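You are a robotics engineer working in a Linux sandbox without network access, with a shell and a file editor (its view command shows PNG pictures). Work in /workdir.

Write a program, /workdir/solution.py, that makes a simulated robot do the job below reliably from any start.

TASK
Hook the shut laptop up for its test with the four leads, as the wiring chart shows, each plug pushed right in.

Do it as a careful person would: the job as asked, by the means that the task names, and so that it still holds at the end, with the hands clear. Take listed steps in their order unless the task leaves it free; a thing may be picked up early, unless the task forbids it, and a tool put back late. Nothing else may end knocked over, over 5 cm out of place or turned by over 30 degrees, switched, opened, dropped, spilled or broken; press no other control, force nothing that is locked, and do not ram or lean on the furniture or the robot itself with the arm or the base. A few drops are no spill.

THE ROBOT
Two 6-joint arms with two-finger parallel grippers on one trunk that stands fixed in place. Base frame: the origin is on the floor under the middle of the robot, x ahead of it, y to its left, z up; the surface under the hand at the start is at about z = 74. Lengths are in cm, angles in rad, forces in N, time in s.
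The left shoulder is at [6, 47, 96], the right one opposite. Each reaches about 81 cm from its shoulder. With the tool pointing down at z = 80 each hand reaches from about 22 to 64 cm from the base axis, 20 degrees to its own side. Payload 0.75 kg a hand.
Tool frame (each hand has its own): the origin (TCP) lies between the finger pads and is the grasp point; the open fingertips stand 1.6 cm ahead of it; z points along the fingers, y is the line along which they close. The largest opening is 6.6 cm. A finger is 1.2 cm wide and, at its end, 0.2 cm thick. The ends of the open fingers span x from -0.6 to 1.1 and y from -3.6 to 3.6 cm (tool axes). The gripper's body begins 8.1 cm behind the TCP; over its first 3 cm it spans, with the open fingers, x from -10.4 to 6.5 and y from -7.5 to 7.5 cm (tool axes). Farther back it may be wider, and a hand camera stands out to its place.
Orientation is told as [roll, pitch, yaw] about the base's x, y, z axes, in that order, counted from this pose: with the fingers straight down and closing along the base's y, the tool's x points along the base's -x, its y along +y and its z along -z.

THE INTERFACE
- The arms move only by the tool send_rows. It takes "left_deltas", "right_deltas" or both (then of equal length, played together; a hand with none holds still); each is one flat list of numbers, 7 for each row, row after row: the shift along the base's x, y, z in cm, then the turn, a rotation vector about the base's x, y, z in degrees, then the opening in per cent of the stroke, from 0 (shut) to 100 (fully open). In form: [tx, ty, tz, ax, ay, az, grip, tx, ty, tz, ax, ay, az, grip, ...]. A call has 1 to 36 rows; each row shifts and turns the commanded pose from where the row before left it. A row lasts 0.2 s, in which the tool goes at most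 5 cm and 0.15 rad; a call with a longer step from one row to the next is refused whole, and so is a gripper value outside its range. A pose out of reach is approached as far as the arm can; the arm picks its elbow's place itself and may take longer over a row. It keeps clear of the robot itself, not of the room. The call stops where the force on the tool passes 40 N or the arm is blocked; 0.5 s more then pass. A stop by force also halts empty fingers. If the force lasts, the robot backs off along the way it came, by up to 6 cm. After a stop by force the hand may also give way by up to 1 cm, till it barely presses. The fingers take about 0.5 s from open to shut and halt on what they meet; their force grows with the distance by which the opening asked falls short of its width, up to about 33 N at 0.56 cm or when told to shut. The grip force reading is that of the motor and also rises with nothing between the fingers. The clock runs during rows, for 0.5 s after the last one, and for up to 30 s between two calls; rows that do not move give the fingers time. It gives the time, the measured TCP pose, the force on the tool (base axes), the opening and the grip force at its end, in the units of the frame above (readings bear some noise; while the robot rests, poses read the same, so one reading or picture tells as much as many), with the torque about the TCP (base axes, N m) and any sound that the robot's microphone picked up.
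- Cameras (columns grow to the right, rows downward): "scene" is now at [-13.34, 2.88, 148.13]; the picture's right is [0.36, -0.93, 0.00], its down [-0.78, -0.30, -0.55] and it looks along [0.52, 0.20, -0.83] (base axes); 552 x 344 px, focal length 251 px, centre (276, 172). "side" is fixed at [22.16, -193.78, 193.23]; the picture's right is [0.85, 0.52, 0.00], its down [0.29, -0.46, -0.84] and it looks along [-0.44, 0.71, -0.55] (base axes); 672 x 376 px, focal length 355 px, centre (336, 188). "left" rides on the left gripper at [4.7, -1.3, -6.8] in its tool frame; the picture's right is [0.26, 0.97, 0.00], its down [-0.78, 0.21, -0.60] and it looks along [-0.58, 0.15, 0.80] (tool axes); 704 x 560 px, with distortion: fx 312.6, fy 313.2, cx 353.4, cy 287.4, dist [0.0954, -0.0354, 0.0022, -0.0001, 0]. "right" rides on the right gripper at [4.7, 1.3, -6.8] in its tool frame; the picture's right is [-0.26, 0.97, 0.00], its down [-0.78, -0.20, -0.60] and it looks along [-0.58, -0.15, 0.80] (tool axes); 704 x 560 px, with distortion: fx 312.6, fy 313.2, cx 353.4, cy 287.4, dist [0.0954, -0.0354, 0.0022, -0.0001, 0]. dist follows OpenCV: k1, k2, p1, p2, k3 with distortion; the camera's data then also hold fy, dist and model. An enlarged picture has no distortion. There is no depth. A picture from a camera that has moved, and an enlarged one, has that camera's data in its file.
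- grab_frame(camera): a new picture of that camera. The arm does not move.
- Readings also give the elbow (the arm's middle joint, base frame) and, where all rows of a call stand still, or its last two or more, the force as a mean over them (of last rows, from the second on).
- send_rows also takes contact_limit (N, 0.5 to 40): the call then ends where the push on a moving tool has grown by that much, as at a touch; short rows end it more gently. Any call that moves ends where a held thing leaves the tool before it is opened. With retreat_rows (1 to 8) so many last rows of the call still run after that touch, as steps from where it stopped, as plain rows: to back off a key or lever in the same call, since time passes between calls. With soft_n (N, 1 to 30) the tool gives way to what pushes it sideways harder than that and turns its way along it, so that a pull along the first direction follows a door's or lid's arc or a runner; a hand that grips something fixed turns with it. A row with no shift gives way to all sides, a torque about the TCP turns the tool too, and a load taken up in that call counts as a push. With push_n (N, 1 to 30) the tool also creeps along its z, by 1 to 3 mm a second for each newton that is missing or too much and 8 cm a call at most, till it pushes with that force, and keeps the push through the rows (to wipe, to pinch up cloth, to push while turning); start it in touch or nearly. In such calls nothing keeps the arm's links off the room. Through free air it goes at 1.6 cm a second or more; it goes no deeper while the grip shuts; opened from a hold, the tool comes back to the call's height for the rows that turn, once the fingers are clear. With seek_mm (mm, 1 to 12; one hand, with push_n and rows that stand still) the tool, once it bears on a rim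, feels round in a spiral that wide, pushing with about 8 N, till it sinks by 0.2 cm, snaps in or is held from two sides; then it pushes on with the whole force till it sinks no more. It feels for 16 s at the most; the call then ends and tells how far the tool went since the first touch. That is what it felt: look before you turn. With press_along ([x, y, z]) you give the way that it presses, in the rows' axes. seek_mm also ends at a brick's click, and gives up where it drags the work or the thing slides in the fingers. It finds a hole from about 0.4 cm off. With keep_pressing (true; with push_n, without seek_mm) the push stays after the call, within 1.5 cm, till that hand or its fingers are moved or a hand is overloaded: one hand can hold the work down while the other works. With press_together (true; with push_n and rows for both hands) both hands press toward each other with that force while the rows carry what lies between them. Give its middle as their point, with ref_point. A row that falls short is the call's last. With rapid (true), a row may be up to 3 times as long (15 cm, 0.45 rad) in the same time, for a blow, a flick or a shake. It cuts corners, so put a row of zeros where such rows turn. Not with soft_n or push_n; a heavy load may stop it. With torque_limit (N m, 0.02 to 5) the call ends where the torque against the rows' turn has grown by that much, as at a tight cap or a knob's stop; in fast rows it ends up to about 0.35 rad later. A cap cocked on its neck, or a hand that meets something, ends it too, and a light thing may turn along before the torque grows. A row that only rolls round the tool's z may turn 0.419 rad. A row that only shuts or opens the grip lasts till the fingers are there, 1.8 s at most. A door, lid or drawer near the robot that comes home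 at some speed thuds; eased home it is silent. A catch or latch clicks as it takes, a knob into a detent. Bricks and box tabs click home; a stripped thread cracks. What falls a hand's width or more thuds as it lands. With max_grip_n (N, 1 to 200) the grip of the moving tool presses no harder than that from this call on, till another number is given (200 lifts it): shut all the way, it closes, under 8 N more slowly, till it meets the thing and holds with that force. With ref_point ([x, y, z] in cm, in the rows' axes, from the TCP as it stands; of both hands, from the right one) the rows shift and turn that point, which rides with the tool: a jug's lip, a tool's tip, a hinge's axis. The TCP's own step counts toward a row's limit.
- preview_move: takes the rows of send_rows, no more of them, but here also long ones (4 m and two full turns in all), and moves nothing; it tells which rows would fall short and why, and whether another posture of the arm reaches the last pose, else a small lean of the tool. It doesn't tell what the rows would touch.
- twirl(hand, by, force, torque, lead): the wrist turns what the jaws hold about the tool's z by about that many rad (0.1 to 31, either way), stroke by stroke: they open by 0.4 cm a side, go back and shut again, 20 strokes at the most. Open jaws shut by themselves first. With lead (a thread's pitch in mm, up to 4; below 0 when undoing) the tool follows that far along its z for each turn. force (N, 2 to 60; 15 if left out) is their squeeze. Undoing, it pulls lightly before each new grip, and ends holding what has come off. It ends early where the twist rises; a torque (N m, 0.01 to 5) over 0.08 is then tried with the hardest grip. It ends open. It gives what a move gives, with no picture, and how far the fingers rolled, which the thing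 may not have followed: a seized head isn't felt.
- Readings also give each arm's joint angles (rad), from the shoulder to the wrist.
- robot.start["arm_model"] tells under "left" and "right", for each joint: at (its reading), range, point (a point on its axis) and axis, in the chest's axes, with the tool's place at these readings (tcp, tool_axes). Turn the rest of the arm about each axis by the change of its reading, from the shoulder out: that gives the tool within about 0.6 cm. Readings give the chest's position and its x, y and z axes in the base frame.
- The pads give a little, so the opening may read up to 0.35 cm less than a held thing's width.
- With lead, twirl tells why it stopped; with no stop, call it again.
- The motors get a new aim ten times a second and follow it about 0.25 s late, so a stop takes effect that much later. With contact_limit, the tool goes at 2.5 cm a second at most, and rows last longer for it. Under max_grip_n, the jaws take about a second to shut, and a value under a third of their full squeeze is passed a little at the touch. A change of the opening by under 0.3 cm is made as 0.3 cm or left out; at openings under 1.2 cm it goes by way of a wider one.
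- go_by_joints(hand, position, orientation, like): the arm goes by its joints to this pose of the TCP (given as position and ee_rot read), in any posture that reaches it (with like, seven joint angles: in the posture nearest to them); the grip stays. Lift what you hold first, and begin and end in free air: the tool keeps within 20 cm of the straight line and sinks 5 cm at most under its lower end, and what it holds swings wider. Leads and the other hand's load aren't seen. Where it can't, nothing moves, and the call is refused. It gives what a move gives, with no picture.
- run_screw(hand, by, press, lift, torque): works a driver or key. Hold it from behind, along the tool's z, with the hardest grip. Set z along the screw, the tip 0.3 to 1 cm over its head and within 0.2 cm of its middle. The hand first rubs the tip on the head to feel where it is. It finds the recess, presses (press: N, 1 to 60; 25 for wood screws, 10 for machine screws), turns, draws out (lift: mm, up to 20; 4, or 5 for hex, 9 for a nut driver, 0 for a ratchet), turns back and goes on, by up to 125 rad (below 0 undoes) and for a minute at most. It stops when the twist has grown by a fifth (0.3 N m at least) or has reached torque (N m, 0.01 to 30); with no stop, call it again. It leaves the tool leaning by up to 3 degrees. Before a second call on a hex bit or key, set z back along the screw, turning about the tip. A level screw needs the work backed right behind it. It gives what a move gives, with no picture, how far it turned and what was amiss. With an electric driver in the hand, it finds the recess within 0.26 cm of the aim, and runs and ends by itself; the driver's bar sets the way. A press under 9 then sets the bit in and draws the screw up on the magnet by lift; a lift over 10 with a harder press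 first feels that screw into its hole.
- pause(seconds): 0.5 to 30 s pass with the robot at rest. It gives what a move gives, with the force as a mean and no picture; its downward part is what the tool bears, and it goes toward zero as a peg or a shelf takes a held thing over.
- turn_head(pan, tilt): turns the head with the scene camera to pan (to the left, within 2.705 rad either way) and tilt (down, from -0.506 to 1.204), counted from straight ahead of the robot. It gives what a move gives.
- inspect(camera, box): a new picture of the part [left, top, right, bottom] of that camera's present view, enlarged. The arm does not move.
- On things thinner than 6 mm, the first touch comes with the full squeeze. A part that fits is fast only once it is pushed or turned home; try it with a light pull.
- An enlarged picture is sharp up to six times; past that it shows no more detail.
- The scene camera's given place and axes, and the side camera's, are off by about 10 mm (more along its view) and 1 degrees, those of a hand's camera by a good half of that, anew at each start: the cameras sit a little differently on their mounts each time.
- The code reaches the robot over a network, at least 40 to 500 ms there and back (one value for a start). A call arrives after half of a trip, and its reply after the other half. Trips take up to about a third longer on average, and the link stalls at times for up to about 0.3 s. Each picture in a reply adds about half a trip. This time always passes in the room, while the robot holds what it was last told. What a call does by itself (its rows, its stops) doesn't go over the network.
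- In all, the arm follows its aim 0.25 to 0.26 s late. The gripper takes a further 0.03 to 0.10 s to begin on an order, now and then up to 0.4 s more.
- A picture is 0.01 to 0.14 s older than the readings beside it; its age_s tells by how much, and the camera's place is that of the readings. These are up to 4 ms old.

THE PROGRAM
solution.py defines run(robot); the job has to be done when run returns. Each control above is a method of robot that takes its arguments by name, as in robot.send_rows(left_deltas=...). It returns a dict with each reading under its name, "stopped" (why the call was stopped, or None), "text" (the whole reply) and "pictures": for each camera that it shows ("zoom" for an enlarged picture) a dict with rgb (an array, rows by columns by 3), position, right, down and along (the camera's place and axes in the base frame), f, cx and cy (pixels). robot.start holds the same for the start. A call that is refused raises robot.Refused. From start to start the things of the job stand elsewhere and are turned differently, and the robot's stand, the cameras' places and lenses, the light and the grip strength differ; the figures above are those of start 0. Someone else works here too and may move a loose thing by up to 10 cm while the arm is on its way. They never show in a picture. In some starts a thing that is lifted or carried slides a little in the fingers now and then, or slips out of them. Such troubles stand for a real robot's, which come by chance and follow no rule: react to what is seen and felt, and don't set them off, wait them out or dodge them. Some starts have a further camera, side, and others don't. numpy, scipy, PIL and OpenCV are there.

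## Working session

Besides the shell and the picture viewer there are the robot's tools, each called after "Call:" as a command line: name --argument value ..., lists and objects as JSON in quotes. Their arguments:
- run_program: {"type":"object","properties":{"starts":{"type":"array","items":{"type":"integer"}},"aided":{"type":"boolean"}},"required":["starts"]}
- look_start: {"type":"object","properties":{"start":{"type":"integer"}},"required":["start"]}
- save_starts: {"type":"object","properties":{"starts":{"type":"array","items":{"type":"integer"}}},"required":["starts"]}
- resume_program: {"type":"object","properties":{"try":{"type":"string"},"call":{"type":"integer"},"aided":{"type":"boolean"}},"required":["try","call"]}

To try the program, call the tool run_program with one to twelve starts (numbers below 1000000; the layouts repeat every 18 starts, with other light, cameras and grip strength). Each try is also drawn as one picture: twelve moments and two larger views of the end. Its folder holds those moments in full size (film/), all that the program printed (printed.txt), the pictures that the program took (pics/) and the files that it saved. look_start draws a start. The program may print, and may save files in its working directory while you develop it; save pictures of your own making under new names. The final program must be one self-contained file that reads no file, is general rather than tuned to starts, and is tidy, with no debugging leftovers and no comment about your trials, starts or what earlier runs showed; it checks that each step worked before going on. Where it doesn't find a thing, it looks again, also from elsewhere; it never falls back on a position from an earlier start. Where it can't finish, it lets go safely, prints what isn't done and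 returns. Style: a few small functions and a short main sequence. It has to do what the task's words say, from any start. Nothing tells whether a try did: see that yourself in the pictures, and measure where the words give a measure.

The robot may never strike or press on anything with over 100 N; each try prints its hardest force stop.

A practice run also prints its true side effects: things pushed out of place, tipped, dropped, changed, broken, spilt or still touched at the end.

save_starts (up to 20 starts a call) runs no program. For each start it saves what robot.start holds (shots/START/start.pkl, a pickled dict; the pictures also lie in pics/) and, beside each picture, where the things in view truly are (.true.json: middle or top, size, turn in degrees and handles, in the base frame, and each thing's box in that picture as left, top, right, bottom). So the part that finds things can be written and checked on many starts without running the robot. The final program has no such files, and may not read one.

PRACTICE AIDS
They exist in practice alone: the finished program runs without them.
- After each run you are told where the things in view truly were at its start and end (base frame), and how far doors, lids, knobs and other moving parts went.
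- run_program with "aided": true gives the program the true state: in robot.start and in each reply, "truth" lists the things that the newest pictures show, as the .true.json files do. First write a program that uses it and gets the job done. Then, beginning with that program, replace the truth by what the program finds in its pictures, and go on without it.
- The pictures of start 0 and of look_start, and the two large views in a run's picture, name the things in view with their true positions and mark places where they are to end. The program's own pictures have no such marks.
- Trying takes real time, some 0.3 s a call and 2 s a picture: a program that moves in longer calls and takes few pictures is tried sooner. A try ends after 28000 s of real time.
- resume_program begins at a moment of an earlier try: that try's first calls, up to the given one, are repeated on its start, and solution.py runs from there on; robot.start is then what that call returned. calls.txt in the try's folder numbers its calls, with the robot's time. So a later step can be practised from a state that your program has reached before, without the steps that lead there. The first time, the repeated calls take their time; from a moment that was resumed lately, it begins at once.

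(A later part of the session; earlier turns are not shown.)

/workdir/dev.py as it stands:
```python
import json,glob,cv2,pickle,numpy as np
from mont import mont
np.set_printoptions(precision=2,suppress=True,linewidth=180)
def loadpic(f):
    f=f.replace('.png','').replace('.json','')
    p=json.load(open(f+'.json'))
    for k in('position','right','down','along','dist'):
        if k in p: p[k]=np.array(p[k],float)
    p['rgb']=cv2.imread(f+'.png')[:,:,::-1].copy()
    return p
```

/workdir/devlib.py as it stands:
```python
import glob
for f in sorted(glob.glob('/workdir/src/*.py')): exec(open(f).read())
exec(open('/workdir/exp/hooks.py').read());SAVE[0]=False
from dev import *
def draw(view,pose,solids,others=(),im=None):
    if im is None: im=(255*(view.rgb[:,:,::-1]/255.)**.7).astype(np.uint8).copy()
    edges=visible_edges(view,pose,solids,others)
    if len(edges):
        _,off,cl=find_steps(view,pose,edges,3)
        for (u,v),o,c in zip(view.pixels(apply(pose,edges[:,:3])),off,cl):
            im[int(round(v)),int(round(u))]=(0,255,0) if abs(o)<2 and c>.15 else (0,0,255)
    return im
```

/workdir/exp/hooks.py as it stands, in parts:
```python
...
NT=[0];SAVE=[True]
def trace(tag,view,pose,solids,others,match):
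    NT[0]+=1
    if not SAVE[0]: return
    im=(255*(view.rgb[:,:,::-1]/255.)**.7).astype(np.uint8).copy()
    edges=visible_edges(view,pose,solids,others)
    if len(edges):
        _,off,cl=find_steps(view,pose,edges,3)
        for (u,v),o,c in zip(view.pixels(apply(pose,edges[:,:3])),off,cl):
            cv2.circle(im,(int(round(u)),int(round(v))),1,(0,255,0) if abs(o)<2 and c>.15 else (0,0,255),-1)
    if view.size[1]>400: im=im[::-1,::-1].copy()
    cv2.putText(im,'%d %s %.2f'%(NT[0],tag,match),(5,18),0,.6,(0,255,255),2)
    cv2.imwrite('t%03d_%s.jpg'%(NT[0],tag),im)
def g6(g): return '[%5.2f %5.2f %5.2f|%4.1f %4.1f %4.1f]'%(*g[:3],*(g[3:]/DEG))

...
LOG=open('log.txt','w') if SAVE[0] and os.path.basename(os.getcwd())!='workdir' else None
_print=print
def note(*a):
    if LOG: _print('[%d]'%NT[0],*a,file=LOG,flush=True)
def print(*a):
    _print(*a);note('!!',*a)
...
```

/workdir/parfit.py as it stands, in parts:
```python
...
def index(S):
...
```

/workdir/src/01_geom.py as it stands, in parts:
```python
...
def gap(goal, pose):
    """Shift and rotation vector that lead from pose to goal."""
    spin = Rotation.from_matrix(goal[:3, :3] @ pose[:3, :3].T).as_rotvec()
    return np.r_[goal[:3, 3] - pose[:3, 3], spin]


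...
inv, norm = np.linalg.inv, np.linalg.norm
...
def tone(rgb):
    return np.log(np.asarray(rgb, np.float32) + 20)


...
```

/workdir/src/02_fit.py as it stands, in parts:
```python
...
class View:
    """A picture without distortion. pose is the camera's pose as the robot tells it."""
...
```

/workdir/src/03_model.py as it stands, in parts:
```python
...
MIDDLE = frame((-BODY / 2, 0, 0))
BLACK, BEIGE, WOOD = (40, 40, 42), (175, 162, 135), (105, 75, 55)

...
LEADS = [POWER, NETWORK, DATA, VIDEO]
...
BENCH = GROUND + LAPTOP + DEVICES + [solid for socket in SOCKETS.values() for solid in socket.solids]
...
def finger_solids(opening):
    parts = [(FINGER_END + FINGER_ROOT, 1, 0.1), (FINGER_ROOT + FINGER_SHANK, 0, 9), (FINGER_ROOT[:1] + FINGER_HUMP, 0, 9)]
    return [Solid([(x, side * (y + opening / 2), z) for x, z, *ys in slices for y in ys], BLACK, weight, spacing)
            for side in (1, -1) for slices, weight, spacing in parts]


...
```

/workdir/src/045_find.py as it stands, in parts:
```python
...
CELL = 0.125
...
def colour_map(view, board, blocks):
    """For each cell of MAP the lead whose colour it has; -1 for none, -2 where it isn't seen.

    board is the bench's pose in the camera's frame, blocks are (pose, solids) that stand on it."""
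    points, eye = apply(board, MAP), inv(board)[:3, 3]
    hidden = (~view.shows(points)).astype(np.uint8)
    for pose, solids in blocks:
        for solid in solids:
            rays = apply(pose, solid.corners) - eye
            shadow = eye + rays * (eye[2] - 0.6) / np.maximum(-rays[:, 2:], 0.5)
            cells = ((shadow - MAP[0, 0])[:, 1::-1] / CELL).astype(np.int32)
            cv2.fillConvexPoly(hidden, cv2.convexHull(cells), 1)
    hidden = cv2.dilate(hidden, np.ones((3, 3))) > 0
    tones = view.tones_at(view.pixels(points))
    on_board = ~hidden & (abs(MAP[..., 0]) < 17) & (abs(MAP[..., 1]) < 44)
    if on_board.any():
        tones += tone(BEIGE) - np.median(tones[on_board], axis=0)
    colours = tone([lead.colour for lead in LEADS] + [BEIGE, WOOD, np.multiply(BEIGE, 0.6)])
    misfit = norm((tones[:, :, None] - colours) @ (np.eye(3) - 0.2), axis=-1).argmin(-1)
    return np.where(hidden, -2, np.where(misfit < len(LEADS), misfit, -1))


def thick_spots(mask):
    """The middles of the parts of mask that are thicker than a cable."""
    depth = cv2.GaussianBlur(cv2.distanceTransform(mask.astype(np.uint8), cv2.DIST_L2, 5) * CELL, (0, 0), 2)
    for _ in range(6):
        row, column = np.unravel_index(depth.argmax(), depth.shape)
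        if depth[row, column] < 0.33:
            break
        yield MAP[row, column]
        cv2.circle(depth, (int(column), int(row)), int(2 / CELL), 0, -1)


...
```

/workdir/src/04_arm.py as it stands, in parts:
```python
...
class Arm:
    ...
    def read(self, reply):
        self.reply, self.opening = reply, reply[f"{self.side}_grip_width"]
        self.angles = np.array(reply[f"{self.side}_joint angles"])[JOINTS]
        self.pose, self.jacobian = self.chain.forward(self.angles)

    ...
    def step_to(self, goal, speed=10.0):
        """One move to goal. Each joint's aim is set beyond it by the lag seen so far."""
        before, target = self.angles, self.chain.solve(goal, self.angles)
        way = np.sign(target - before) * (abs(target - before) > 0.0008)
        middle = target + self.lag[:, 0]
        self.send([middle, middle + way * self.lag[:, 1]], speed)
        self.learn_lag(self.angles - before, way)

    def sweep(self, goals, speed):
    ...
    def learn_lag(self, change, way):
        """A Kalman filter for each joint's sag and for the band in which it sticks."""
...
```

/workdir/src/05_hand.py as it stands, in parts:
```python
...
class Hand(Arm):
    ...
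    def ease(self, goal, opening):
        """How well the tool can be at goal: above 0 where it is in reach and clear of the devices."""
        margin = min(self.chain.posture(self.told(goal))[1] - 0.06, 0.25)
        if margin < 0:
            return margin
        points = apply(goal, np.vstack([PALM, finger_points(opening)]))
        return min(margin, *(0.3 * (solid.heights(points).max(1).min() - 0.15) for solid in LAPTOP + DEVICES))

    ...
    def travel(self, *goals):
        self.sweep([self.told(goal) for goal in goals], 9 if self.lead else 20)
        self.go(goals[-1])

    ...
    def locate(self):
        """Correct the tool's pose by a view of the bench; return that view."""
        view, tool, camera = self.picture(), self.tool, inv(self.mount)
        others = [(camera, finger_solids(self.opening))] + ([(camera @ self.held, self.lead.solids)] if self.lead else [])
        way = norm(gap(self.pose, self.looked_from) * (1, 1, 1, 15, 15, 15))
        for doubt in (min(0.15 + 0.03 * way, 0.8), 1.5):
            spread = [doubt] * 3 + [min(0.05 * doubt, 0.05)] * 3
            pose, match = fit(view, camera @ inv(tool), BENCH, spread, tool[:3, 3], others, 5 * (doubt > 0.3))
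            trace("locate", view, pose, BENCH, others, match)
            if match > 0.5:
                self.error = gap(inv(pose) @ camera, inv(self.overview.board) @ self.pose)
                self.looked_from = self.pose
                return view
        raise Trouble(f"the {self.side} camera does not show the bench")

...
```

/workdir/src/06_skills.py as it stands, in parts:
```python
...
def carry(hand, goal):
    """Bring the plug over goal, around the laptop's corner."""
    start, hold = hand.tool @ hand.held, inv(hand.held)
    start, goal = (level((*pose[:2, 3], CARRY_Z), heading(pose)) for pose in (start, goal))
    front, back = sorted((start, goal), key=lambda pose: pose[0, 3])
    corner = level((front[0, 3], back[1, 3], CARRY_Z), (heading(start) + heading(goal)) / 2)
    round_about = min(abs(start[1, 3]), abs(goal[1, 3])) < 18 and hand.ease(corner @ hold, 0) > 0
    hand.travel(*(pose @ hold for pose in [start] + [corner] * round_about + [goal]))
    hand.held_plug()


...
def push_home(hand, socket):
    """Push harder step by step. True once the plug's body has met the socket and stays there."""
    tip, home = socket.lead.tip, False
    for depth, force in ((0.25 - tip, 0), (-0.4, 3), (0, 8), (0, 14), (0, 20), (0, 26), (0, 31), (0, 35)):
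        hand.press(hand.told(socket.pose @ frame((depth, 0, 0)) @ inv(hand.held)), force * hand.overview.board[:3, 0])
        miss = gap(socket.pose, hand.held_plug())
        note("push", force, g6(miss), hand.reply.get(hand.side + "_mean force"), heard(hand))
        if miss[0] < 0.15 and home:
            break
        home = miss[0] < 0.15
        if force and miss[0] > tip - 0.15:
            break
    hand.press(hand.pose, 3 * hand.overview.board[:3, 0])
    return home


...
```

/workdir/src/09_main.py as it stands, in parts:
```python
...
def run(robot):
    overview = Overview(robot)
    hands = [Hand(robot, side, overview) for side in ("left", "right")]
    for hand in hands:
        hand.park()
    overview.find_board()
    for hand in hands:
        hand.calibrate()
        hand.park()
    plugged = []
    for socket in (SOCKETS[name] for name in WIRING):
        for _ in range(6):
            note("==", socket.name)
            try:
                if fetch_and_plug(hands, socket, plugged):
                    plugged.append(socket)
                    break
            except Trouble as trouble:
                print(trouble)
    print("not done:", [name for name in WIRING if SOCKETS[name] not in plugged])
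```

View /workdir/v/a.jpg

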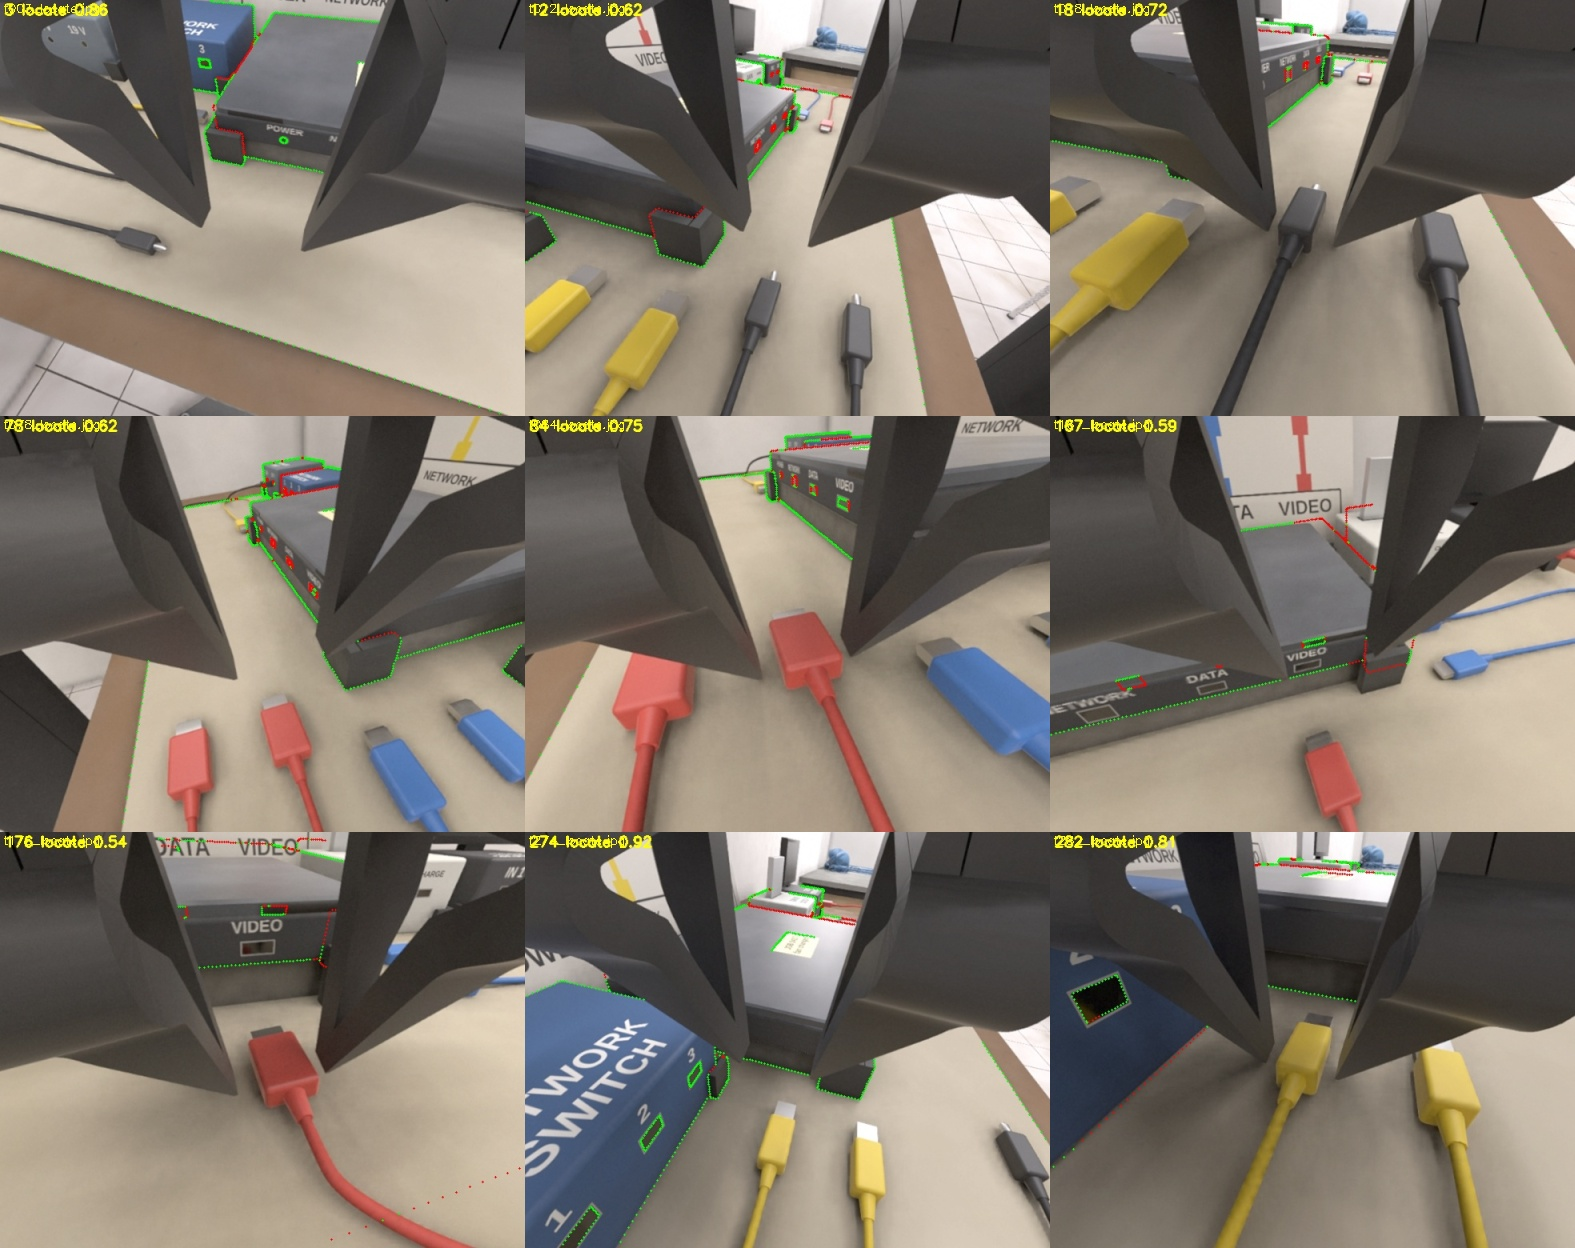

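```bash
cd /workdir && python3 - <<'E'
import re
def sub(f,a,b):
    s=open(f).read();assert a in s,(f,a);open(f,'w').write(s.replace(a,b))
sub('src/045_find.py','''    colours = tone([lead.colour for lead in LEADS] + [BEIGE, WOOD, np.multiply(BEIGE, 0.6)])
    misfit = norm((tones[:, :, None] - colours) @ (np.eye(3) - 0.2), axis=-1).argmin(-1)
    return np.where(hidden, -2, np.where(misfit < len(LEADS), misfit, -1))
''','''    colours = tone([lead.colour for lead in LEADS] + [SHEEN, BEIGE, WOOD, np.multiply(BEIGE, 0.6)])
    nearest = norm((tones[:, :, None] - colours) @ (np.eye(3) - 0.2), axis=-1).argmin(-1)
    return np.where(hidden, -1, np.array([0, 1, 2, 3, 0, -1, -1, -1])[nearest])
''')
sub('src/045_find.py','-1 for none, -2 where it isn\'t seen','-1 for none')
sub('src/045_find.py','''    depth = cv2.GaussianBlur(cv2.distanceTransform(mask.astype(np.uint8), cv2.DIST_L2, 5) * CELL, (0, 0), 2)
''','''    mask = cv2.morphologyEx(mask.astype(np.uint8), cv2.MORPH_CLOSE, np.ones((3, 3)))
    depth = cv2.GaussianBlur(cv2.distanceTransform(mask, cv2.DIST_L2, 5) * CELL, (0, 0), 2)
''')
sub('src/03_model.py','BLACK, BEIGE, WOOD = (40, 40, 42), (175, 162, 135), (105, 75, 55)','BLACK, SHEEN, BEIGE, WOOD = (40, 40, 42), (72, 70, 70), (175, 162, 135), (105, 75, 55)')
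sub('src/06_skills.py','''    round_about = min(abs(start[1, 3]), abs(goal[1, 3])) < 18 and hand.ease(corner @ hold, 0) > 0
    hand.travel(*(pose @ hold for pose in [start] + [corner] * round_about + [goal]))
''','''    round_about = min(abs(start[1, 3]), abs(goal[1, 3])) < 18 and hand.ease(corner @ hold, 0) > 0
    hand.travel(*(pose @ hold for pose in ([start, corner, goal] if round_about else [start, goal])))
''')
sub('src/06_skills.py','if force and miss[0] > tip - 0.15:','if force > 10 and miss[0] > tip - 0.2:')
sub('src/05_hand.py','''            trace("locate", view, pose, BENCH, others, match)
''','''            trace("locate", view, pose, BENCH, others, match, self, camera @ inv(tool), spread)
''')
sub('src/04_arm.py','''        self.learn_lag(self.angles - before, way)
''','''        note_step(self, goal, before, target, way)
        self.learn_lag(self.angles - before, way)
''')
sub('exp/hooks.py','''def trace(tag,view,pose,solids,others,match):
    NT[0]+=1
    if not SAVE[0]: return
''','''def note_step(h,goal,before,target,way):
    if STEPS: _print('[%d]'%NT[0],h.side,'miss',g6(gap(goal,h.pose)),'want',((target-before)*1000).round(),'err',((h.angles-target)*1000).round(),'sag',(h.lag[:,0]*1000).round(),'band',(h.lag[:,1]*1000).round(),file=STEPS,flush=True)
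def trace(tag,view,pose,solids,others,match,hand=None,guess=None,spread=None):
    NT[0]+=1
    if not SAVE[0]: return
    if hand:
        pickle.dump(dict(jpg=cv2.imencode('.jpg',view.rgb,[1,98])[1],f=view.f,centre=view.centre,pose=pose,guess=guess,spread=spread,match=match,mount=hand.mount,opening=hand.opening,lead=hand.lead and LEADS.index(hand.lead),held=hand.held,told=hand.pose,angles=hand.angles,board=hand.overview.board,side=hand.side,plugged=[s.name for s in getattr(hand.overview,'plugged',[])]),open('f%03d.pkl'%NT[0],'wb'))
''')
sub('exp/hooks.py','_print=print\n','STEPS=LOG and open("steps.txt","w")\n_print=print\n')
sub('src/09_main.py','    plugged = []\n','    plugged = overview.plugged = []\n')
E
python3 build.py exp/hooks.py
```

```text
(no output)
```

Call:
run_program --starts '[11,0,5]' --aided true

```text
start 11: the program ran to its end; ended at 776 s after 735 calls; force stops 1, the hardest at 40 N; side effects: none; picture: runs/014_start11/film.png
truly, at the start (base frame, cm): black power lead middle [34.6, 26.2, 75.1]; black power plug middle [37.1, 11.4, 75.4], turned -180.0 degrees; black power plug middle [32.1, 11.4, 75.4], turned 180.0 degrees; yellow network lead middle [44.0, 27.9, 75.1]; yellow network plug middle [46.5, 14.8, 75.4], turned 180.0 degrees; yellow network plug middle [41.5, 14.8, 75.4], turned -180.0 degrees; blue data lead middle [44.0, -37.9, 75.0]; blue data plug middle [46.5, -25.0, 75.3], turned 0.0 degrees; blue data plug middle [41.5, -25.0, 75.3], turned 0.0 degrees; red video lead middle [34.6, -36.2, 75.0]; red video plug middle [37.1, -21.5, 75.3], turned 0.0 degrees; red video plug middle [32.1, -21.5, 75.3], turned 0.0 degrees; shut laptop middle [51.8, -5.0, 78.7], turned -90.0 degrees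; beige work board middle [45.8, -5.0, 76.0], turned -90.0 degrees; network switch middle [56.6, 17.6, 77.7], turned -90.0 degrees; drive dock middle [56.6, -27.6, 80.7], turned -90.0 degrees
truly, at the end (base frame, cm): black power lead middle [33.6, 19.6, 76.0]; black power plug middle [50.4, 29.1, 78.6], turned -89.0 degrees; black power plug middle [41.1, 3.2, 78.1], turned -92.0 degrees; yellow network lead middle [34.4, 10.5, 76.3]; yellow network plug middle [41.2, -2.2, 78.1], turned -92.0 degrees; blue data lead middle [34.4, -19.6, 76.2]; blue data plug middle [50.4, -25.2, 78.3], turned -91.0 degrees; blue data plug middle [41.1, -7.7, 78.2], turned -88.0 degrees; red video lead middle [36.1, -32.8, 76.3]; red video plug middle [50.4, -43.8, 78.3], turned -91.0 degrees; red video plug middle [41.1, -13.1, 78.1], turned -89.0 degrees
the right arm was stopped: stopped in row 4 (right hand): the arm was blocked; the commanded pose is now the measured one
the red video plug is not where it was expected
the red video plug is not where it was expected
the red video plug is not where it was expected
the left camera does not show the bench
the left arm was stopped: stopped in row 5 (left hand): the force on the tool passed its limit at 40 N (the readings are from after the stop); the commanded pose is now the measured one
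the left arm was stopped: stopped in row 4 (left hand): the arm was blocked; the commanded pose is now the measured one
no hand reaches the yellow network plug
the yellow network plug is not where it was expected
no hand reaches the yellow network plug
the yellow network plug is not where it was expected
the right camera does not show the bench
no loose blue data plug is to be seen
no loose blue data plug is to be seen
no hand reaches the blue data plug
no loose blue data plug is to be seen
no hand reaches the blue data plug
not done: ['laptop NETWORK', 'laptop DATA']

start 0: the program ran to its end; ended at 1098 s after 1084 calls; force stops 1, the hardest at 42 N; side effects: none; picture: runs/014_start0/film.png
truly, at the start (base frame, cm): black power lead middle [29.6, 41.2, 75.1]; black power plug middle [32.1, 26.4, 75.4], turned -180.0 degrees; black power plug middle [27.1, 26.4, 75.4], turned 180.0 degrees; yellow network lead middle [39.0, 42.9, 75.1]; yellow network plug middle [41.5, 29.8, 75.4], turned 180.0 degrees; yellow network plug middle [36.5, 29.8, 75.4], turned -180.0 degrees; blue data lead middle [39.0, -22.9, 75.0]; blue data plug middle [41.5, -10.0, 75.3], turned 0.0 degrees; blue data plug middle [36.5, -10.0, 75.3], turned 0.0 degrees; red video lead middle [29.6, -21.2, 75.0]; red video plug middle [32.1, -6.5, 75.3], turned 0.0 degrees; red video plug middle [27.1, -6.5, 75.3], turned 0.0 degrees; shut laptop middle [46.8, 10.0, 78.7], turned -90.0 degrees; beige work board middle [40.8, 10.0, 76.0], turned -90.0 degrees; network switch middle [51.6, 32.6, 77.7], turned -90.0 degrees; drive dock middle [51.6, -12.6, 80.7], turned -90.0 degrees
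truly, at the end (base frame, cm): black power lead middle [29.6, 35.1, 76.2]; yellow network lead middle [37.9, 41.6, 75.6]; yellow network plug middle [45.6, 32.7, 78.3], turned -91.0 degrees; blue data lead middle [28.0, -5.2, 75.6]; blue data plug middle [45.4, -10.1, 78.3], turned -91.0 degrees; blue data plug middle [32.9, 6.5, 75.3], turned -85.0 degrees; red video lead middle [31.4, -18.4, 76.4]; red video plug middle [45.4, -28.8, 78.3], turned -91.0 degrees; red video plug middle [36.8, 1.0, 78.8], turned -85.0 degrees; beige work board middle [41.0, 10.0, 76.0], turned -90.0 degrees; shut laptop middle [47.6, 9.6, 79.2], turned -87.0 degrees; drive dock middle [51.9, -12.6, 80.7], turned -90.0 degrees; wiring chart middle [64.0, 10.0, 88.7], turned -90.0 degrees; network switch middle [51.9, 32.6, 77.7], turned -90.0 degrees; test monitor middle [51.9, -26.5, 82.1], turned -90.0 degrees; power unit middle [51.8, 46.5, 78.1], turned -90.0 degrees
the right arm was stopped: stopped in row 4 (right hand): the arm was blocked; the commanded pose is now the measured one
the red video plug is not where it was expected
the left arm was stopped: stopped in row 5 (left hand): the arm was blocked; the commanded pose is now the measured one
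the red video plug is not where it was expected
the red video plug is not where it was expected
the red video plug is not where it was expected
the red video plug is not where it was expected
the left camera does not show the bench
the left camera does not show the bench
the left camera does not show the bench
the left camera does not show the bench
the left camera does not show the bench
the left camera does not show the bench
the right camera does not show the bench
the right arm was stopped: stopped in row 4 (right hand): the arm was blocked; the commanded pose is now the measured one
the plug does not go into laptop DATA
the left arm was stopped: stopped in row 4 (left hand): the arm was blocked; the commanded pose is now the measured one
the blue data plug is not where it was expected
the left arm was stopped: stopped in row 2 (left hand): the force on the tool passed its limit at 42 N (the readings are from after the stop); the commanded pose is now the measured one
no loose blue data plug is to be seen
not done: ['laptop VIDEO', 'laptop NETWORK', 'laptop DATA']

start 5: the program ran to its end; ended at 751 s after 579 calls; force stops 0; side effects: none; picture: runs/014_start5/film.png
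truly, at the start (base frame, cm): black power lead middle [34.0, 26.4, 75.1]; black power plug middle [36.6, 11.6, 75.4], turned -180.0 degrees; black power plug middle [31.6, 11.6, 75.4], turned -180.0 degrees; yellow network lead middle [43.4, 28.1, 75.1]; yellow network plug middle [46.0, 15.0, 75.4], turned -180.0 degrees; yellow network plug middle [40.9, 15.0, 75.4], turned -180.0 degrees; blue data lead middle [43.8, -37.6, 75.0]; blue data plug middle [46.2, -24.7, 75.3], turned 0.0 degrees; blue data plug middle [41.2, -24.7, 75.3], turned 0.0 degrees; red video lead middle [34.4, -36.0, 75.0]; red video plug middle [36.8, -21.2, 75.3], turned 0.0 degrees; red video plug middle [31.8, -21.3, 75.3], turned 0.0 degrees; shut laptop middle [51.4, -4.7, 78.7], turned -90.0 degrees; drive dock middle [56.3, -27.3, 80.7], turned -90.0 degrees; beige work board middle [45.4, -4.7, 76.0], turned -90.0 degrees; network switch middle [56.0, 17.9, 77.7], turned -90.0 degrees
truly, at the end (base frame, cm): black power lead middle [33.1, 20.0, 76.0]; black power plug middle [49.8, 29.4, 78.6], turned -89.0 degrees; yellow network lead middle [34.0, 10.7, 76.2]; yellow network plug middle [40.9, -2.0, 78.1], turned -91.0 degrees; blue data lead middle [34.2, -19.7, 76.3]; blue data plug middle [50.1, -24.9, 78.3], turned -90.0 degrees; red video lead middle [36.7, -32.7, 76.4]; red video plug middle [50.3, -43.6, 78.3], turned -90.0 degrees; red video plug middle [40.8, -12.9, 78.1], turned -90.0 degrees
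the left camera does not show the bench
the left camera does not show the bench
the right camera does not show the bench
no loose yellow network plug is to be seen
no loose yellow network plug is to be seen
no loose yellow network plug is to be seen
no loose yellow network plug is to be seen
the right camera does not show the bench
no hand reaches the blue data plug
no hand reaches the blue data plug
no hand reaches the blue data plug
no loose blue data plug is to be seen
no loose blue data plug is to be seen
not done: ['laptop NETWORK', 'laptop DATA']
```

```bash
cd /workdir && cat > fitset.py <<'E'
from devlib import *
def load(f):
    d=pickle.load(open(f,'rb'));v=View.__new__(View)
    v.rgb=cv2.imdecode(d['jpg'],1);v.f=d['f'];v.centre=d['centre'];v.size=np.array(v.rgb.shape[1::-1]);v.tones=cv2.GaussianBlur(tone(v.rgb),(0,0),.8)
    cam=inv(d['mount']);d['others']=[(cam,finger_solids(d['opening']))]+([(cam@d['held'],LEADS[d['lead']].solids)] if d['lead'] is not None else [])
    d['view']=v;d['tool']=inv(d['pose'])@cam;d['cam']=cam
    return d
if __name__=='__main__':
    import sys
    for f in sorted(glob.glob(sys.argv[1]+'/f*.pkl')):
        d=pickle.load(open(f,'rb'));cam=inv(d['mount']);t=inv(d['pose'])@cam;g=inv(d['guess'])@cam
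        e=gap(t,inv(d['board'])@d['told'])
        print(f[-7:-4],d['side'][0],d['lead'],'%.2f'%d['match'],'%.2f'%d['spread'][0],t[:3,3].round(1),'err',g6(e),'jump',g6(gap(t,g)))
E
python3 fitset.py runs/014_start5 | awk '$5>0.3 || $4<0.6' | cut -c1-150
```

```text
003 l None 0.85 0.80 [-13.7   7.1   9.3] err [-0.51 -0.22  1.49| 0.1 -2.2 -3.3] jump [-0.51 -0.22  1.49| 0.1 -2.2 -3.3]
005 r None 0.88 0.80 [-13.2  -6.6   9.6] err [-0.20  0.32  1.42|-1.0 -1.1 -0.7] jump [-0.20  0.32  1.42|-1.0 -1.1 -0.7]
016 l None 0.64 0.80 [-8.5 16.9  8.7] err [-0.34  0.20  1.44| 0.6 -2.7 -3.3] jump [ 0.16  0.42 -0.05| 0.4 -0.5 -0.0]
026 l 0 0.92 0.80 [ 0.8 33.3  8.4] err [-0.36 -0.25  1.67| 1.3 -1.8 -3.9] jump [ 0.20 -0.45  0.33| 1.1  0.9 -0.5]
058 l None 0.66 0.80 [-13.6  17.    8.1] err [-0.50  0.20  1.33| 0.5 -2.5 -3.3] jump [ 0.09  0.40 -0.34|-0.8 -0.5  0.8]
068 l 0 0.98 0.80 [-8.8  7.2  7.8] err [-0.59 -0.39  1.55| 0.1 -2.2 -3.8] jump [-0.11 -0.49  0.11| 0.1  0.5 -0.2]
108 r None 0.68 0.80 [ -8.8 -17.1   8.2] err [-0.26  0.02  1.29|-1.5 -0.3 -0.5] jump [-0.06 -0.31 -0.12|-0.5  0.8  0.2]
118 r 3 0.96 0.80 [  0.9 -38.1   8.2] err [-0.21  0.38  1.54|-0.4 -0.1 -0.2] jump [ 0.29  0.46  0.24| 0.8  0.9  0.3]
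146 r None 0.77 0.80 [-13.5 -17.6   8. ] err [-0.21  0.05  1.37|-1.3 -0.6 -0.5] jump [ 0.14 -0.44 -0.11|-1.1 -0.5 -0.4]
156 r 3 0.98 0.80 [-8.8 -7.1  7.8] err [-0.36  0.54  1.42|-0.8 -0.8 -0.8] jump [-0.00  0.52  0.09| 0.4 -0.1 -0.5]
184 l None 0.90 0.80 [ 1.  20.9  8.7] err [-0.40  0.28  1.36| 1.1 -2.5 -3.0] jump [ 0.17  0.78 -0.31| 0.3 -0.2  0.5]
194 l 1 0.76 0.80 [ 0.2 21.9  7.8] err [-0.51 -0.33  1.67| 0.8 -2.4 -4.0] jump [-0.06 -0.54  0.40|-0.0  0.4 -0.7]
220 l None 0.61 0.80 [-4.4 21.   8.3] err [-0.44  0.30  1.35| 1.1 -2.8 -3.2] jump [ 0.11  0.61 -0.30| 0.0 -0.6  0.7]
222 l None 0.59 0.25 [-4.7 20.7  5. ] err [-0.61  0.24  1.30| 0.9 -2.5 -3.4] jump [-0.17 -0.06 -0.06|-0.1  0.3 -0.2]
224 l None 0.56 0.20 [-4.5 20.5  3.4] err [-0.52  0.22  1.28| 1.1 -2.8 -3.5] jump [ 0.09 -0.02 -0.02| 0.1 -0.4 -0.1]
226 l None 0.49 0.19 [-4.5 20.4  2. ] err [-0.58  0.21  1.24| 1.0 -2.8 -3.5] jump [-0.06 -0.01 -0.03|-0.1  0.0  0.0]
227 l None 0.52 1.50 [-4.3 21.5  1.6] err [-0.41  1.29  0.90|-6.0 -1.3 -8.1] jump [ 0.11  1.07 -0.38|-6.9  1.8 -4.8]
229 l 1 0.46 0.16 [-4.3 21.5  1.6] err [-0.32  1.29  0.91|-5.9 -1.6 -8.5] jump [ 0.09 -0.00  0.02| 0.1 -0.3 -0.3]
230 l 1 0.65 1.50 [-4.1 21.4  0.2] err [-0.14  1.19 -0.45|-16.4 -4.5 -9.3] jump [ 0.27 -0.10 -1.34|-10.5 -2.6 -1.1]
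232 l 1 0.48 0.80 [-13.2   5.2   7. ] err [-1.18  0.85 -0.67|-15.7 -4.7 -9.4] jump [-1.04 -0.34 -0.23| 0.6 -0.3 -0.1]
233 l 1 0.42 1.50 [-13.2   5.1   7. ] err [-1.21  0.73 -0.70|-15.4 -4.8 -8.9] jump [-1.06 -0.46 -0.26| 1.0 -0.3  0.4]
234 l 1 0.34 0.80 [-13.1   5.1   7.6] err [-1.05  0.90 -0.88|-16.3 -4.6 -10.0] jump [-0.90 -0.29 -0.43| 0.0 -0.2 -0.7]
235 l 1 0.35 1.50 [-14.8   5.2   9.3] err [-2.76  0.97  0.78|-12.8 -5.9 -10.4] jump [-2.62 -0.22  1.23| 3.4 -1.8 -0.8]
241 r None 0.68 0.68 [-10.3   3.8   8.3] err [-0.26  0.62  1.41|-0.3 -1.6 -1.0] jump [ 0.08  0.13 -0.00| 0.4 -0.7 -0.4]
251 r 1 0.60 0.53 [-9.1  2.6  7.8] err [-0.39  0.46  1.35|-0.4 -1.1 -0.7] jump [-0.04 -0.22 -0.02|-0.2  0.8 -0.1]
259 r 1 0.58 0.17 [-6.4  2.8  4.8] err [-0.35  0.59  1.39|-0.6 -1.3 -0.8] jump [-0.00  0.06  0.12|-0.0  0.1 -0.0]
261 r 1 0.59 0.16 [-5.9  2.8  4.7] err [-0.32  0.55  1.38|-0.6 -1.4 -0.9] jump [ 0.03 -0.04 -0.00|-0.0 -0.1 -0.1]
263 r 1 0.55 0.16 [-5.7  2.8  4.6] err [-0.37  0.53  1.31|-0.6 -1.4 -0.8] jump [-0.05 -0.02 -0.07| 0.0 -0.0  0.1]
265 r 1 0.52 0.16 [-5.5  2.8  4.6] err [-0.36  0.55  1.33|-0.6 -1.5 -0.8] jump [ 0.01  0.02  0.02|-0.0 -0.1 -0.0]
267 r 1 0.55 0.16 [-5.2  2.7  4.6] err [-0.42  0.49  1.39|-0.5 -1.4 -0.6] jump [-0.06 -0.06  0.06| 0.2  0.1  0.2]
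269 r 1 0.55 0.15 [-5.2  2.7  4.6] err [-0.46  0.48  1.44|-0.3 -1.4 -0.6] jump [-0.04 -0.01  0.04| 0.2  0.0 -0.0]
271 r None 0.43 0.17 [-4.5  2.2  4.6] err [-0.39  0.45  1.37|-0.2 -1.4 -0.6] jump [ 0.07 -0.04 -0.06| 0.1 -0.0  0.1]
272 r None 0.44 1.50 [-5.1  4.   5.9] err [-1.01  2.27  2.68|-0.8  2.1 -1.0] jump [-0.55  1.78  1.24|-0.5  3.5 -0.4]
297 r None 0.84 0.80 [  0.9 -20.6   8.3] err [-0.22  0.15  1.41|-1.5 -0.3 -0.7] jump [ 0.25 -0.33 -0.02|-1.2  1.1 -0.1]
307 r 2 0.79 0.80 [  0.6 -19.5   8.2] err [-0.35  0.57  1.54|-0.5 -0.6 -0.5] jump [-0.12  0.23  0.22| 0.5 -0.4  0.0]
335 r None 0.53 0.80 [ -5.  -20.6   8.1] err [-0.20  0.06  1.49|-1.3 -0.3 -0.4] jump [ 0.11 -0.51 -0.11|-0.8  0.7  0.1]
337 r None 0.46 0.25 [ -4.9 -20.2   5. ] err [-0.29  0.09  1.47|-1.2 -0.2 -0.4] jump [-0.09  0.03 -0.02| 0.0  0.1  0.1]
338 r None 0.55 1.50 [ -5.  -19.7   4.5] err [-0.32  0.63  0.96|-1.4 -2.5 -0.5] jump [-0.12  0.57 -0.53|-0.2 -2.2 -0.0]
340 r None 0.51 0.20 [ -4.4 -19.3   2.7] err [-0.16  0.97  0.79|-1.0 -2.3 -0.7] jump [ 0.16  0.34 -0.16| 0.4  0.1 -0.2]
342 r None 0.51 0.19 [ -4.4 -19.    1.1] err [ 0.02  1.32  0.62|-0.5 -2.0 -0.7] jump [ 0.18  0.35 -0.18| 0.6  0.4  0.0]
344 r 2 0.52 0.15 [ -4.1 -19.    1.1] err [ 0.23  1.28  0.65|-0.5 -1.6 -0.6] jump [ 0.22 -0.04  0.03| 0.0  0.3  0.1]
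346 r 2 0.60 0.80 [-9.3 -2.6  9.3] err [-0.53  1.11  2.10|-0.6  0.1 -0.9] jump [-0.76 -0.17  1.45|-0.1  1.7 -0.3]
366 r 2 0.56 0.16 [-5.5 -2.7  4.8] err [-0.26  0.50  1.48|-0.5 -1.2 -0.6] jump [ 0.00 -0.01 -0.03| 0.0  0.0  0.0]
368 r 2 0.54 0.16 [-5.3 -2.7  4.7] err [-0.30  0.48  1.52|-0.6 -1.2 -0.7] jump [-0.04 -0.01  0.04|-0.1 -0.0 -0.0]
370 r None 0.42 0.17 [-4.9 -3.   4.8] err [-0.31  0.47  1.45|-0.5 -1.1 -0.6] jump [-0.01 -0.01 -0.07| 0.1  0.1  0.1]
371 r None 0.45 1.50 [-4.5 -2.9  4.3] err [ 0.03  0.58  0.92|-2.8 -2.3 -2.5] jump [ 0.33  0.10 -0.60|-2.2 -1.1 -1.9]
```

```bash
cd /workdir && grep -v "^\[[0-9]*\] line" runs/014_start5/log.txt | cut -c1-110 | head -120
```

```text
[5] == 19 V
[15] loose [([-8.9, 15.0, 0.6], -88), ([-14.0, 14.9, 0.6], -90)]
[23] pick [ 0.01 -0.03  0.01|-0.5 -0.3  0.4]
[25] held 1.18 [-0.02  0.03  0.03| 0.3 -0.9  0.5]
[35] push 0 [ 0.79 -0.06 -0.17| 0.2  0.1  0.1] [-3.13, 1.11, 0.62] {}
[37] push 3 [ 0.63 -0.07 -0.04|-0.1 -1.5  0.0] [-7.6, 1.21, 1.25] {}
[39] push 8 [ 0.36 -0.05 -0.01|-0.3 -1.2 -0.1] [-13.52, 2.02, 1.43] {}
[41] push 14 [ 0.26 -0.04  0.02|-0.2 -0.9 -0.4] [-15.92, 0.84, -0.61] {}
[43] push 20 [ 0.23 -0.04  0.02|-0.2 -0.8 -0.4] [-18.69, 0.76, -1.93] {}
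[45] push 26 [-0.21 -0.04 -0.10| 0.1  0.2 -0.4] [-18.84, -0.44, -4.02] {'heard': 'snap'}
[47] push 31 [-0.24 -0.03 -0.13|-0.1  0.2 -0.4] [-24.45, 0.53, -3.73] {}
[49] released [-0.02 -0.02  0.04|-0.1 -0.2 -0.3]
[49] == laptop POWER
[57] loose [([-13.8, 15.0, 0.6], -88)]
[65] pick [ 0.08 -0.05 -0.05| 0.2 -0.3  0.3]
[67] held 1.18 [ 0.03  0.03 -0.03| 0.3 -0.1  0.3]
[89] push 0 [ 0.81 -0.02 -0.02|-0.0 -0.2  0.1] [-3.51, 4.37, 1.37] {}
[91] push 3 [ 0.65  0.01 -0.04|-0.3 -0.3  0.1] [-6.59, 4.83, 1.75] {}
[93] push 8 [ 0.40  0.04 -0.06|-0.4 -0.2  0.2] [-13.48, 7.98, 3.21] {}
[95] push 14 [-0.09  0.03 -0.03| 0.2  0.1 -0.1] [-13.37, 2.19, 0.14] {'heard': 'snap'}
[97] push 20 [-0.09  0.04 -0.03| 0.1  0.1  0.0] [-17.74, 1.51, -1.53] {}
[99] released [-0.07  0.03 -0.01| 0.0 -0.0 -0.1]
[99] == IN 2
[107] loose [([-8.9, -14.9, 0.5], 89), ([-14.0, -14.9, 0.5], 89)]
[115] pick [-0.07  0.05 -0.03| 0.1  0.0 -0.0]
[117] held 1.89 [ 0.02 -0.01 -0.00| 0.1 -0.3 -0.2]
[127] push 0 [ 0.73 -0.01 -0.07|-0.0 -1.2  0.1] [-6.19, -0.16, 4.65] {}
[129] push 3 [ 0.63  0.01 -0.01|-0.0 -1.7  0.1] [-9.31, -0.22, 10.79] {}
[131] push 8 [ 0.41  0.02 -0.01|-0.1 -0.9  0.4] [-17.51, -0.74, 9.18] {}
[133] push 14 [ 0.40  0.02 -0.01|-0.1 -0.9  0.1] [-25.0, -1.19, 9.9] {}
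[135] push 20 [-0.03  0.01 -0.02|-0.0 -0.1  0.1] [-22.44, -1.67, 3.48] {'heard': 'snap'}
[137] push 26 [-0.03  0.01 -0.03| 0.1 -0.4 -0.0] [-23.85, -0.61, -0.42] {}
[139] released [-0.03  0.01 -0.04| 0.1 -0.3 -0.2]
[139] == laptop VIDEO
[145] loose [([-13.9, -15.0, 0.5], 91)]
[153] pick [-0.06  0.08 -0.03| 0.2 -0.1 -0.1]
[155] held 1.89 [ 0.02 -0.01 -0.04|-0.1 -0.6 -0.2]
[165] push 0 [ 0.78 -0.10  0.05| 0.2 -0.4  0.1] [-4.46, -3.21, 2.87] {}
[167] push 3 [ 0.73 -0.05  0.05| 0.5 -0.6 -0.3] [-7.49, -1.77, 2.93] {}
[169] push 8 [ 0.38  0.03  0.06| 0.3 -0.2 -0.3] [-14.38, -6.52, 4.86] {}
[171] push 14 [-0.04 -0.02 -0.02| 0.1 -0.2  0.1] [-15.49, -4.45, 1.7] {'heard': 'snap'}
[173] push 20 [-0.04 -0.03 -0.03| 0.1 -0.2  0.3] [-16.04, 1.04, -1.51] {}
[175] released [-0.03 -0.02 -0.02| 0.0 -0.0  0.1]
[175] == PORT 2
[183] loose [([-4.5, 18.5, 0.6], -89), ([0.6, 18.5, 0.6], -88)]
[191] pick [-0.01  0.03 -0.12| 0.3 -0.4  0.2]
[193] held 1.38 [-0.08  0.02 -0.09| 0.3 -0.1  0.2]
[203] push 0 [ 1.09  0.03 -0.00| 0.2 -0.3 -0.3] [-3.62, 2.18, 0.75] {}
[205] push 3 [ 0.61  0.00  0.00|-0.1  0.1  0.0] [-7.68, 3.23, 2.19] {}
[207] push 8 [ 0.17  0.00 -0.00|-0.1 -0.5 -0.2] [-15.0, 4.99, 3.21] {}
[209] push 14 [-0.08 -0.00 -0.06| 0.1 -0.0 -0.1] [-10.37, -0.19, -2.23] {'heard': 'snap'}
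[211] push 20 [-0.09 -0.00 -0.08| 0.2 -0.0 -0.2] [-14.9, -2.43, -1.69] {}
[213] released [-0.04 -0.01 -0.01| 0.1 -0.2 -0.1]
[213] == laptop NETWORK
[219] loose [([-4.5, 18.5, 0.6], -83)]
[228] pick [ 0.03 -0.07 -0.08| 0.5  0.2 -0.0]
[231] held 1.38 [ 0.07  0.02 -0.04|-0.2 -0.4  0.2]
[235] !! the left camera does not show the bench
[235] !! the left camera does not show the bench
[235] == laptop NETWORK
[240] loose [([-9.0, 2.2, 0.6], -44)]
[248] pick [-0.00 -0.01 -0.07| 0.2  0.5  0.0]
[250] held 1.38 [-0.05 -0.01 -0.06|-0.2 -0.0  0.3]
[260] push 0 [ 1.06 -0.04 -0.19|-0.2 -0.2  0.3] [-2.52, -3.87, 0.47] {}
[262] push 3 [ 0.63 -0.03  0.00|-0.0 -0.9  0.0] [-6.14, -4.65, 1.33] {}
[264] push 8 [ 0.38 -0.03  0.04|-0.1 -0.7  0.0] [-12.59, -6.29, 2.44] {}
[266] push 14 [ 0.21 -0.06  0.06| 0.1 -0.3  0.2] [-17.06, -6.01, 1.76] {}
[268] push 20 [-0.13  0.06  0.03|-0.4  0.2 -0.3] [-13.06, 5.37, -6.44] {'heard': 'snap'}
[270] push 26 [-0.12  0.07  0.01|-0.4  0.0  0.1] [-24.12, -2.58, -3.09] {}
[272] !! the right camera does not show the bench
[272] == laptop NETWORK
[276] loose []
[276] !! no loose yellow network plug is to be seen
[276] == laptop NETWORK
[280] loose []
[280] !! no loose yellow network plug is to be seen
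[280] == laptop NETWORK
[284] loose []
[284] !! no loose yellow network plug is to be seen
[284] == laptop NETWORK
[288] loose []
[288] !! no loose yellow network plug is to be seen
[288] == DATA
[296] loose [([0.6, -18.5, 0.5], 88), ([-4.6, -18.4, 0.5], 89)]
[304] pick [ 0.08  0.08 -0.01| 0.1 -0.3 -0.1]
[306] held 1.57 [ 0.08 -0.01  0.02|-0.2  0.2 -0.1]
[318] push 0 [ 0.78 -0.09  0.04|-0.1 -1.2  0.3] [-3.96, -1.03, 1.68] {}
[320] push 3 [ 0.58 -0.04  0.06| 0.1 -0.5 -0.3] [-4.46, -0.27, 2.88] {}
[322] push 8 [ 0.37 -0.02  0.06| 0.2 -0.4 -0.1] [-16.04, -4.22, 5.08] {}
[324] push 14 [-0.08 -0.02  0.06|-0.1 -0.5  0.1] [-15.93, -2.51, 0.6] {'heard': 'snap'}
[326] push 20 [-0.10 -0.01  0.05| 0.0 -0.2  0.1] [-12.53, 1.14, -2.53] {}
[328] released [-0.05 -0.00  0.04| 0.0 -0.4  0.3]
[328] == laptop DATA
[334] loose [([-4.4, -18.3, 0.5], 73)]
[343] pick [-0.07  0.02 -0.03| 0.0  0.3 -0.1]
[345] held 1.57 [ 0.01 -0.01 -0.01| 0.3  0.2 -0.1]
[361] push 0 [ 0.82 -0.13 -0.02|-0.3 -0.6 -0.1] [-3.85, -3.31, 1.99] {}
[363] push 3 [ 0.74 -0.08  0.02|-0.0 -0.4  0.2] [-7.91, -3.51, 2.02] {}
[365] push 8 [ 0.43 -0.01  0.02| 0.2 -0.2  0.1] [-13.85, -6.74, 3.38] {}
[367] push 14 [ 0.06 -0.02  0.01|-0.1  0.1  0.0] [-15.66, -5.0, 1.58] {}
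[369] push 20 [-0.09 -0.00  0.03|-0.1  0.1  0.2] [-18.47, -2.32, -2.82] {}
[371] !! the right camera does not show the bench
[371] == laptop DATA
[376] loose [([-1.6, -2.9, 0.6], 3)]
[376] !! no hand reaches the blue data plug
[376] == laptop DATA
[381] loose [([-1.6, -2.9, 0.6], 3)]
[381] !! no hand reaches the blue data plug
[381] == laptop DATA
[386] loose [([-1.6, -2.9, 0.6], 3)]
[386] !! no hand reaches the blue data plug
[386] == laptop DATA
[391] loose []
[391] !! no loose blue data plug is to be seen
[391] == laptop DATA
[396] loose []
[396] !! no loose blue data plug is to be seen
[396] !! not done: ['laptop NETWORK', 'laptop DATA']
```

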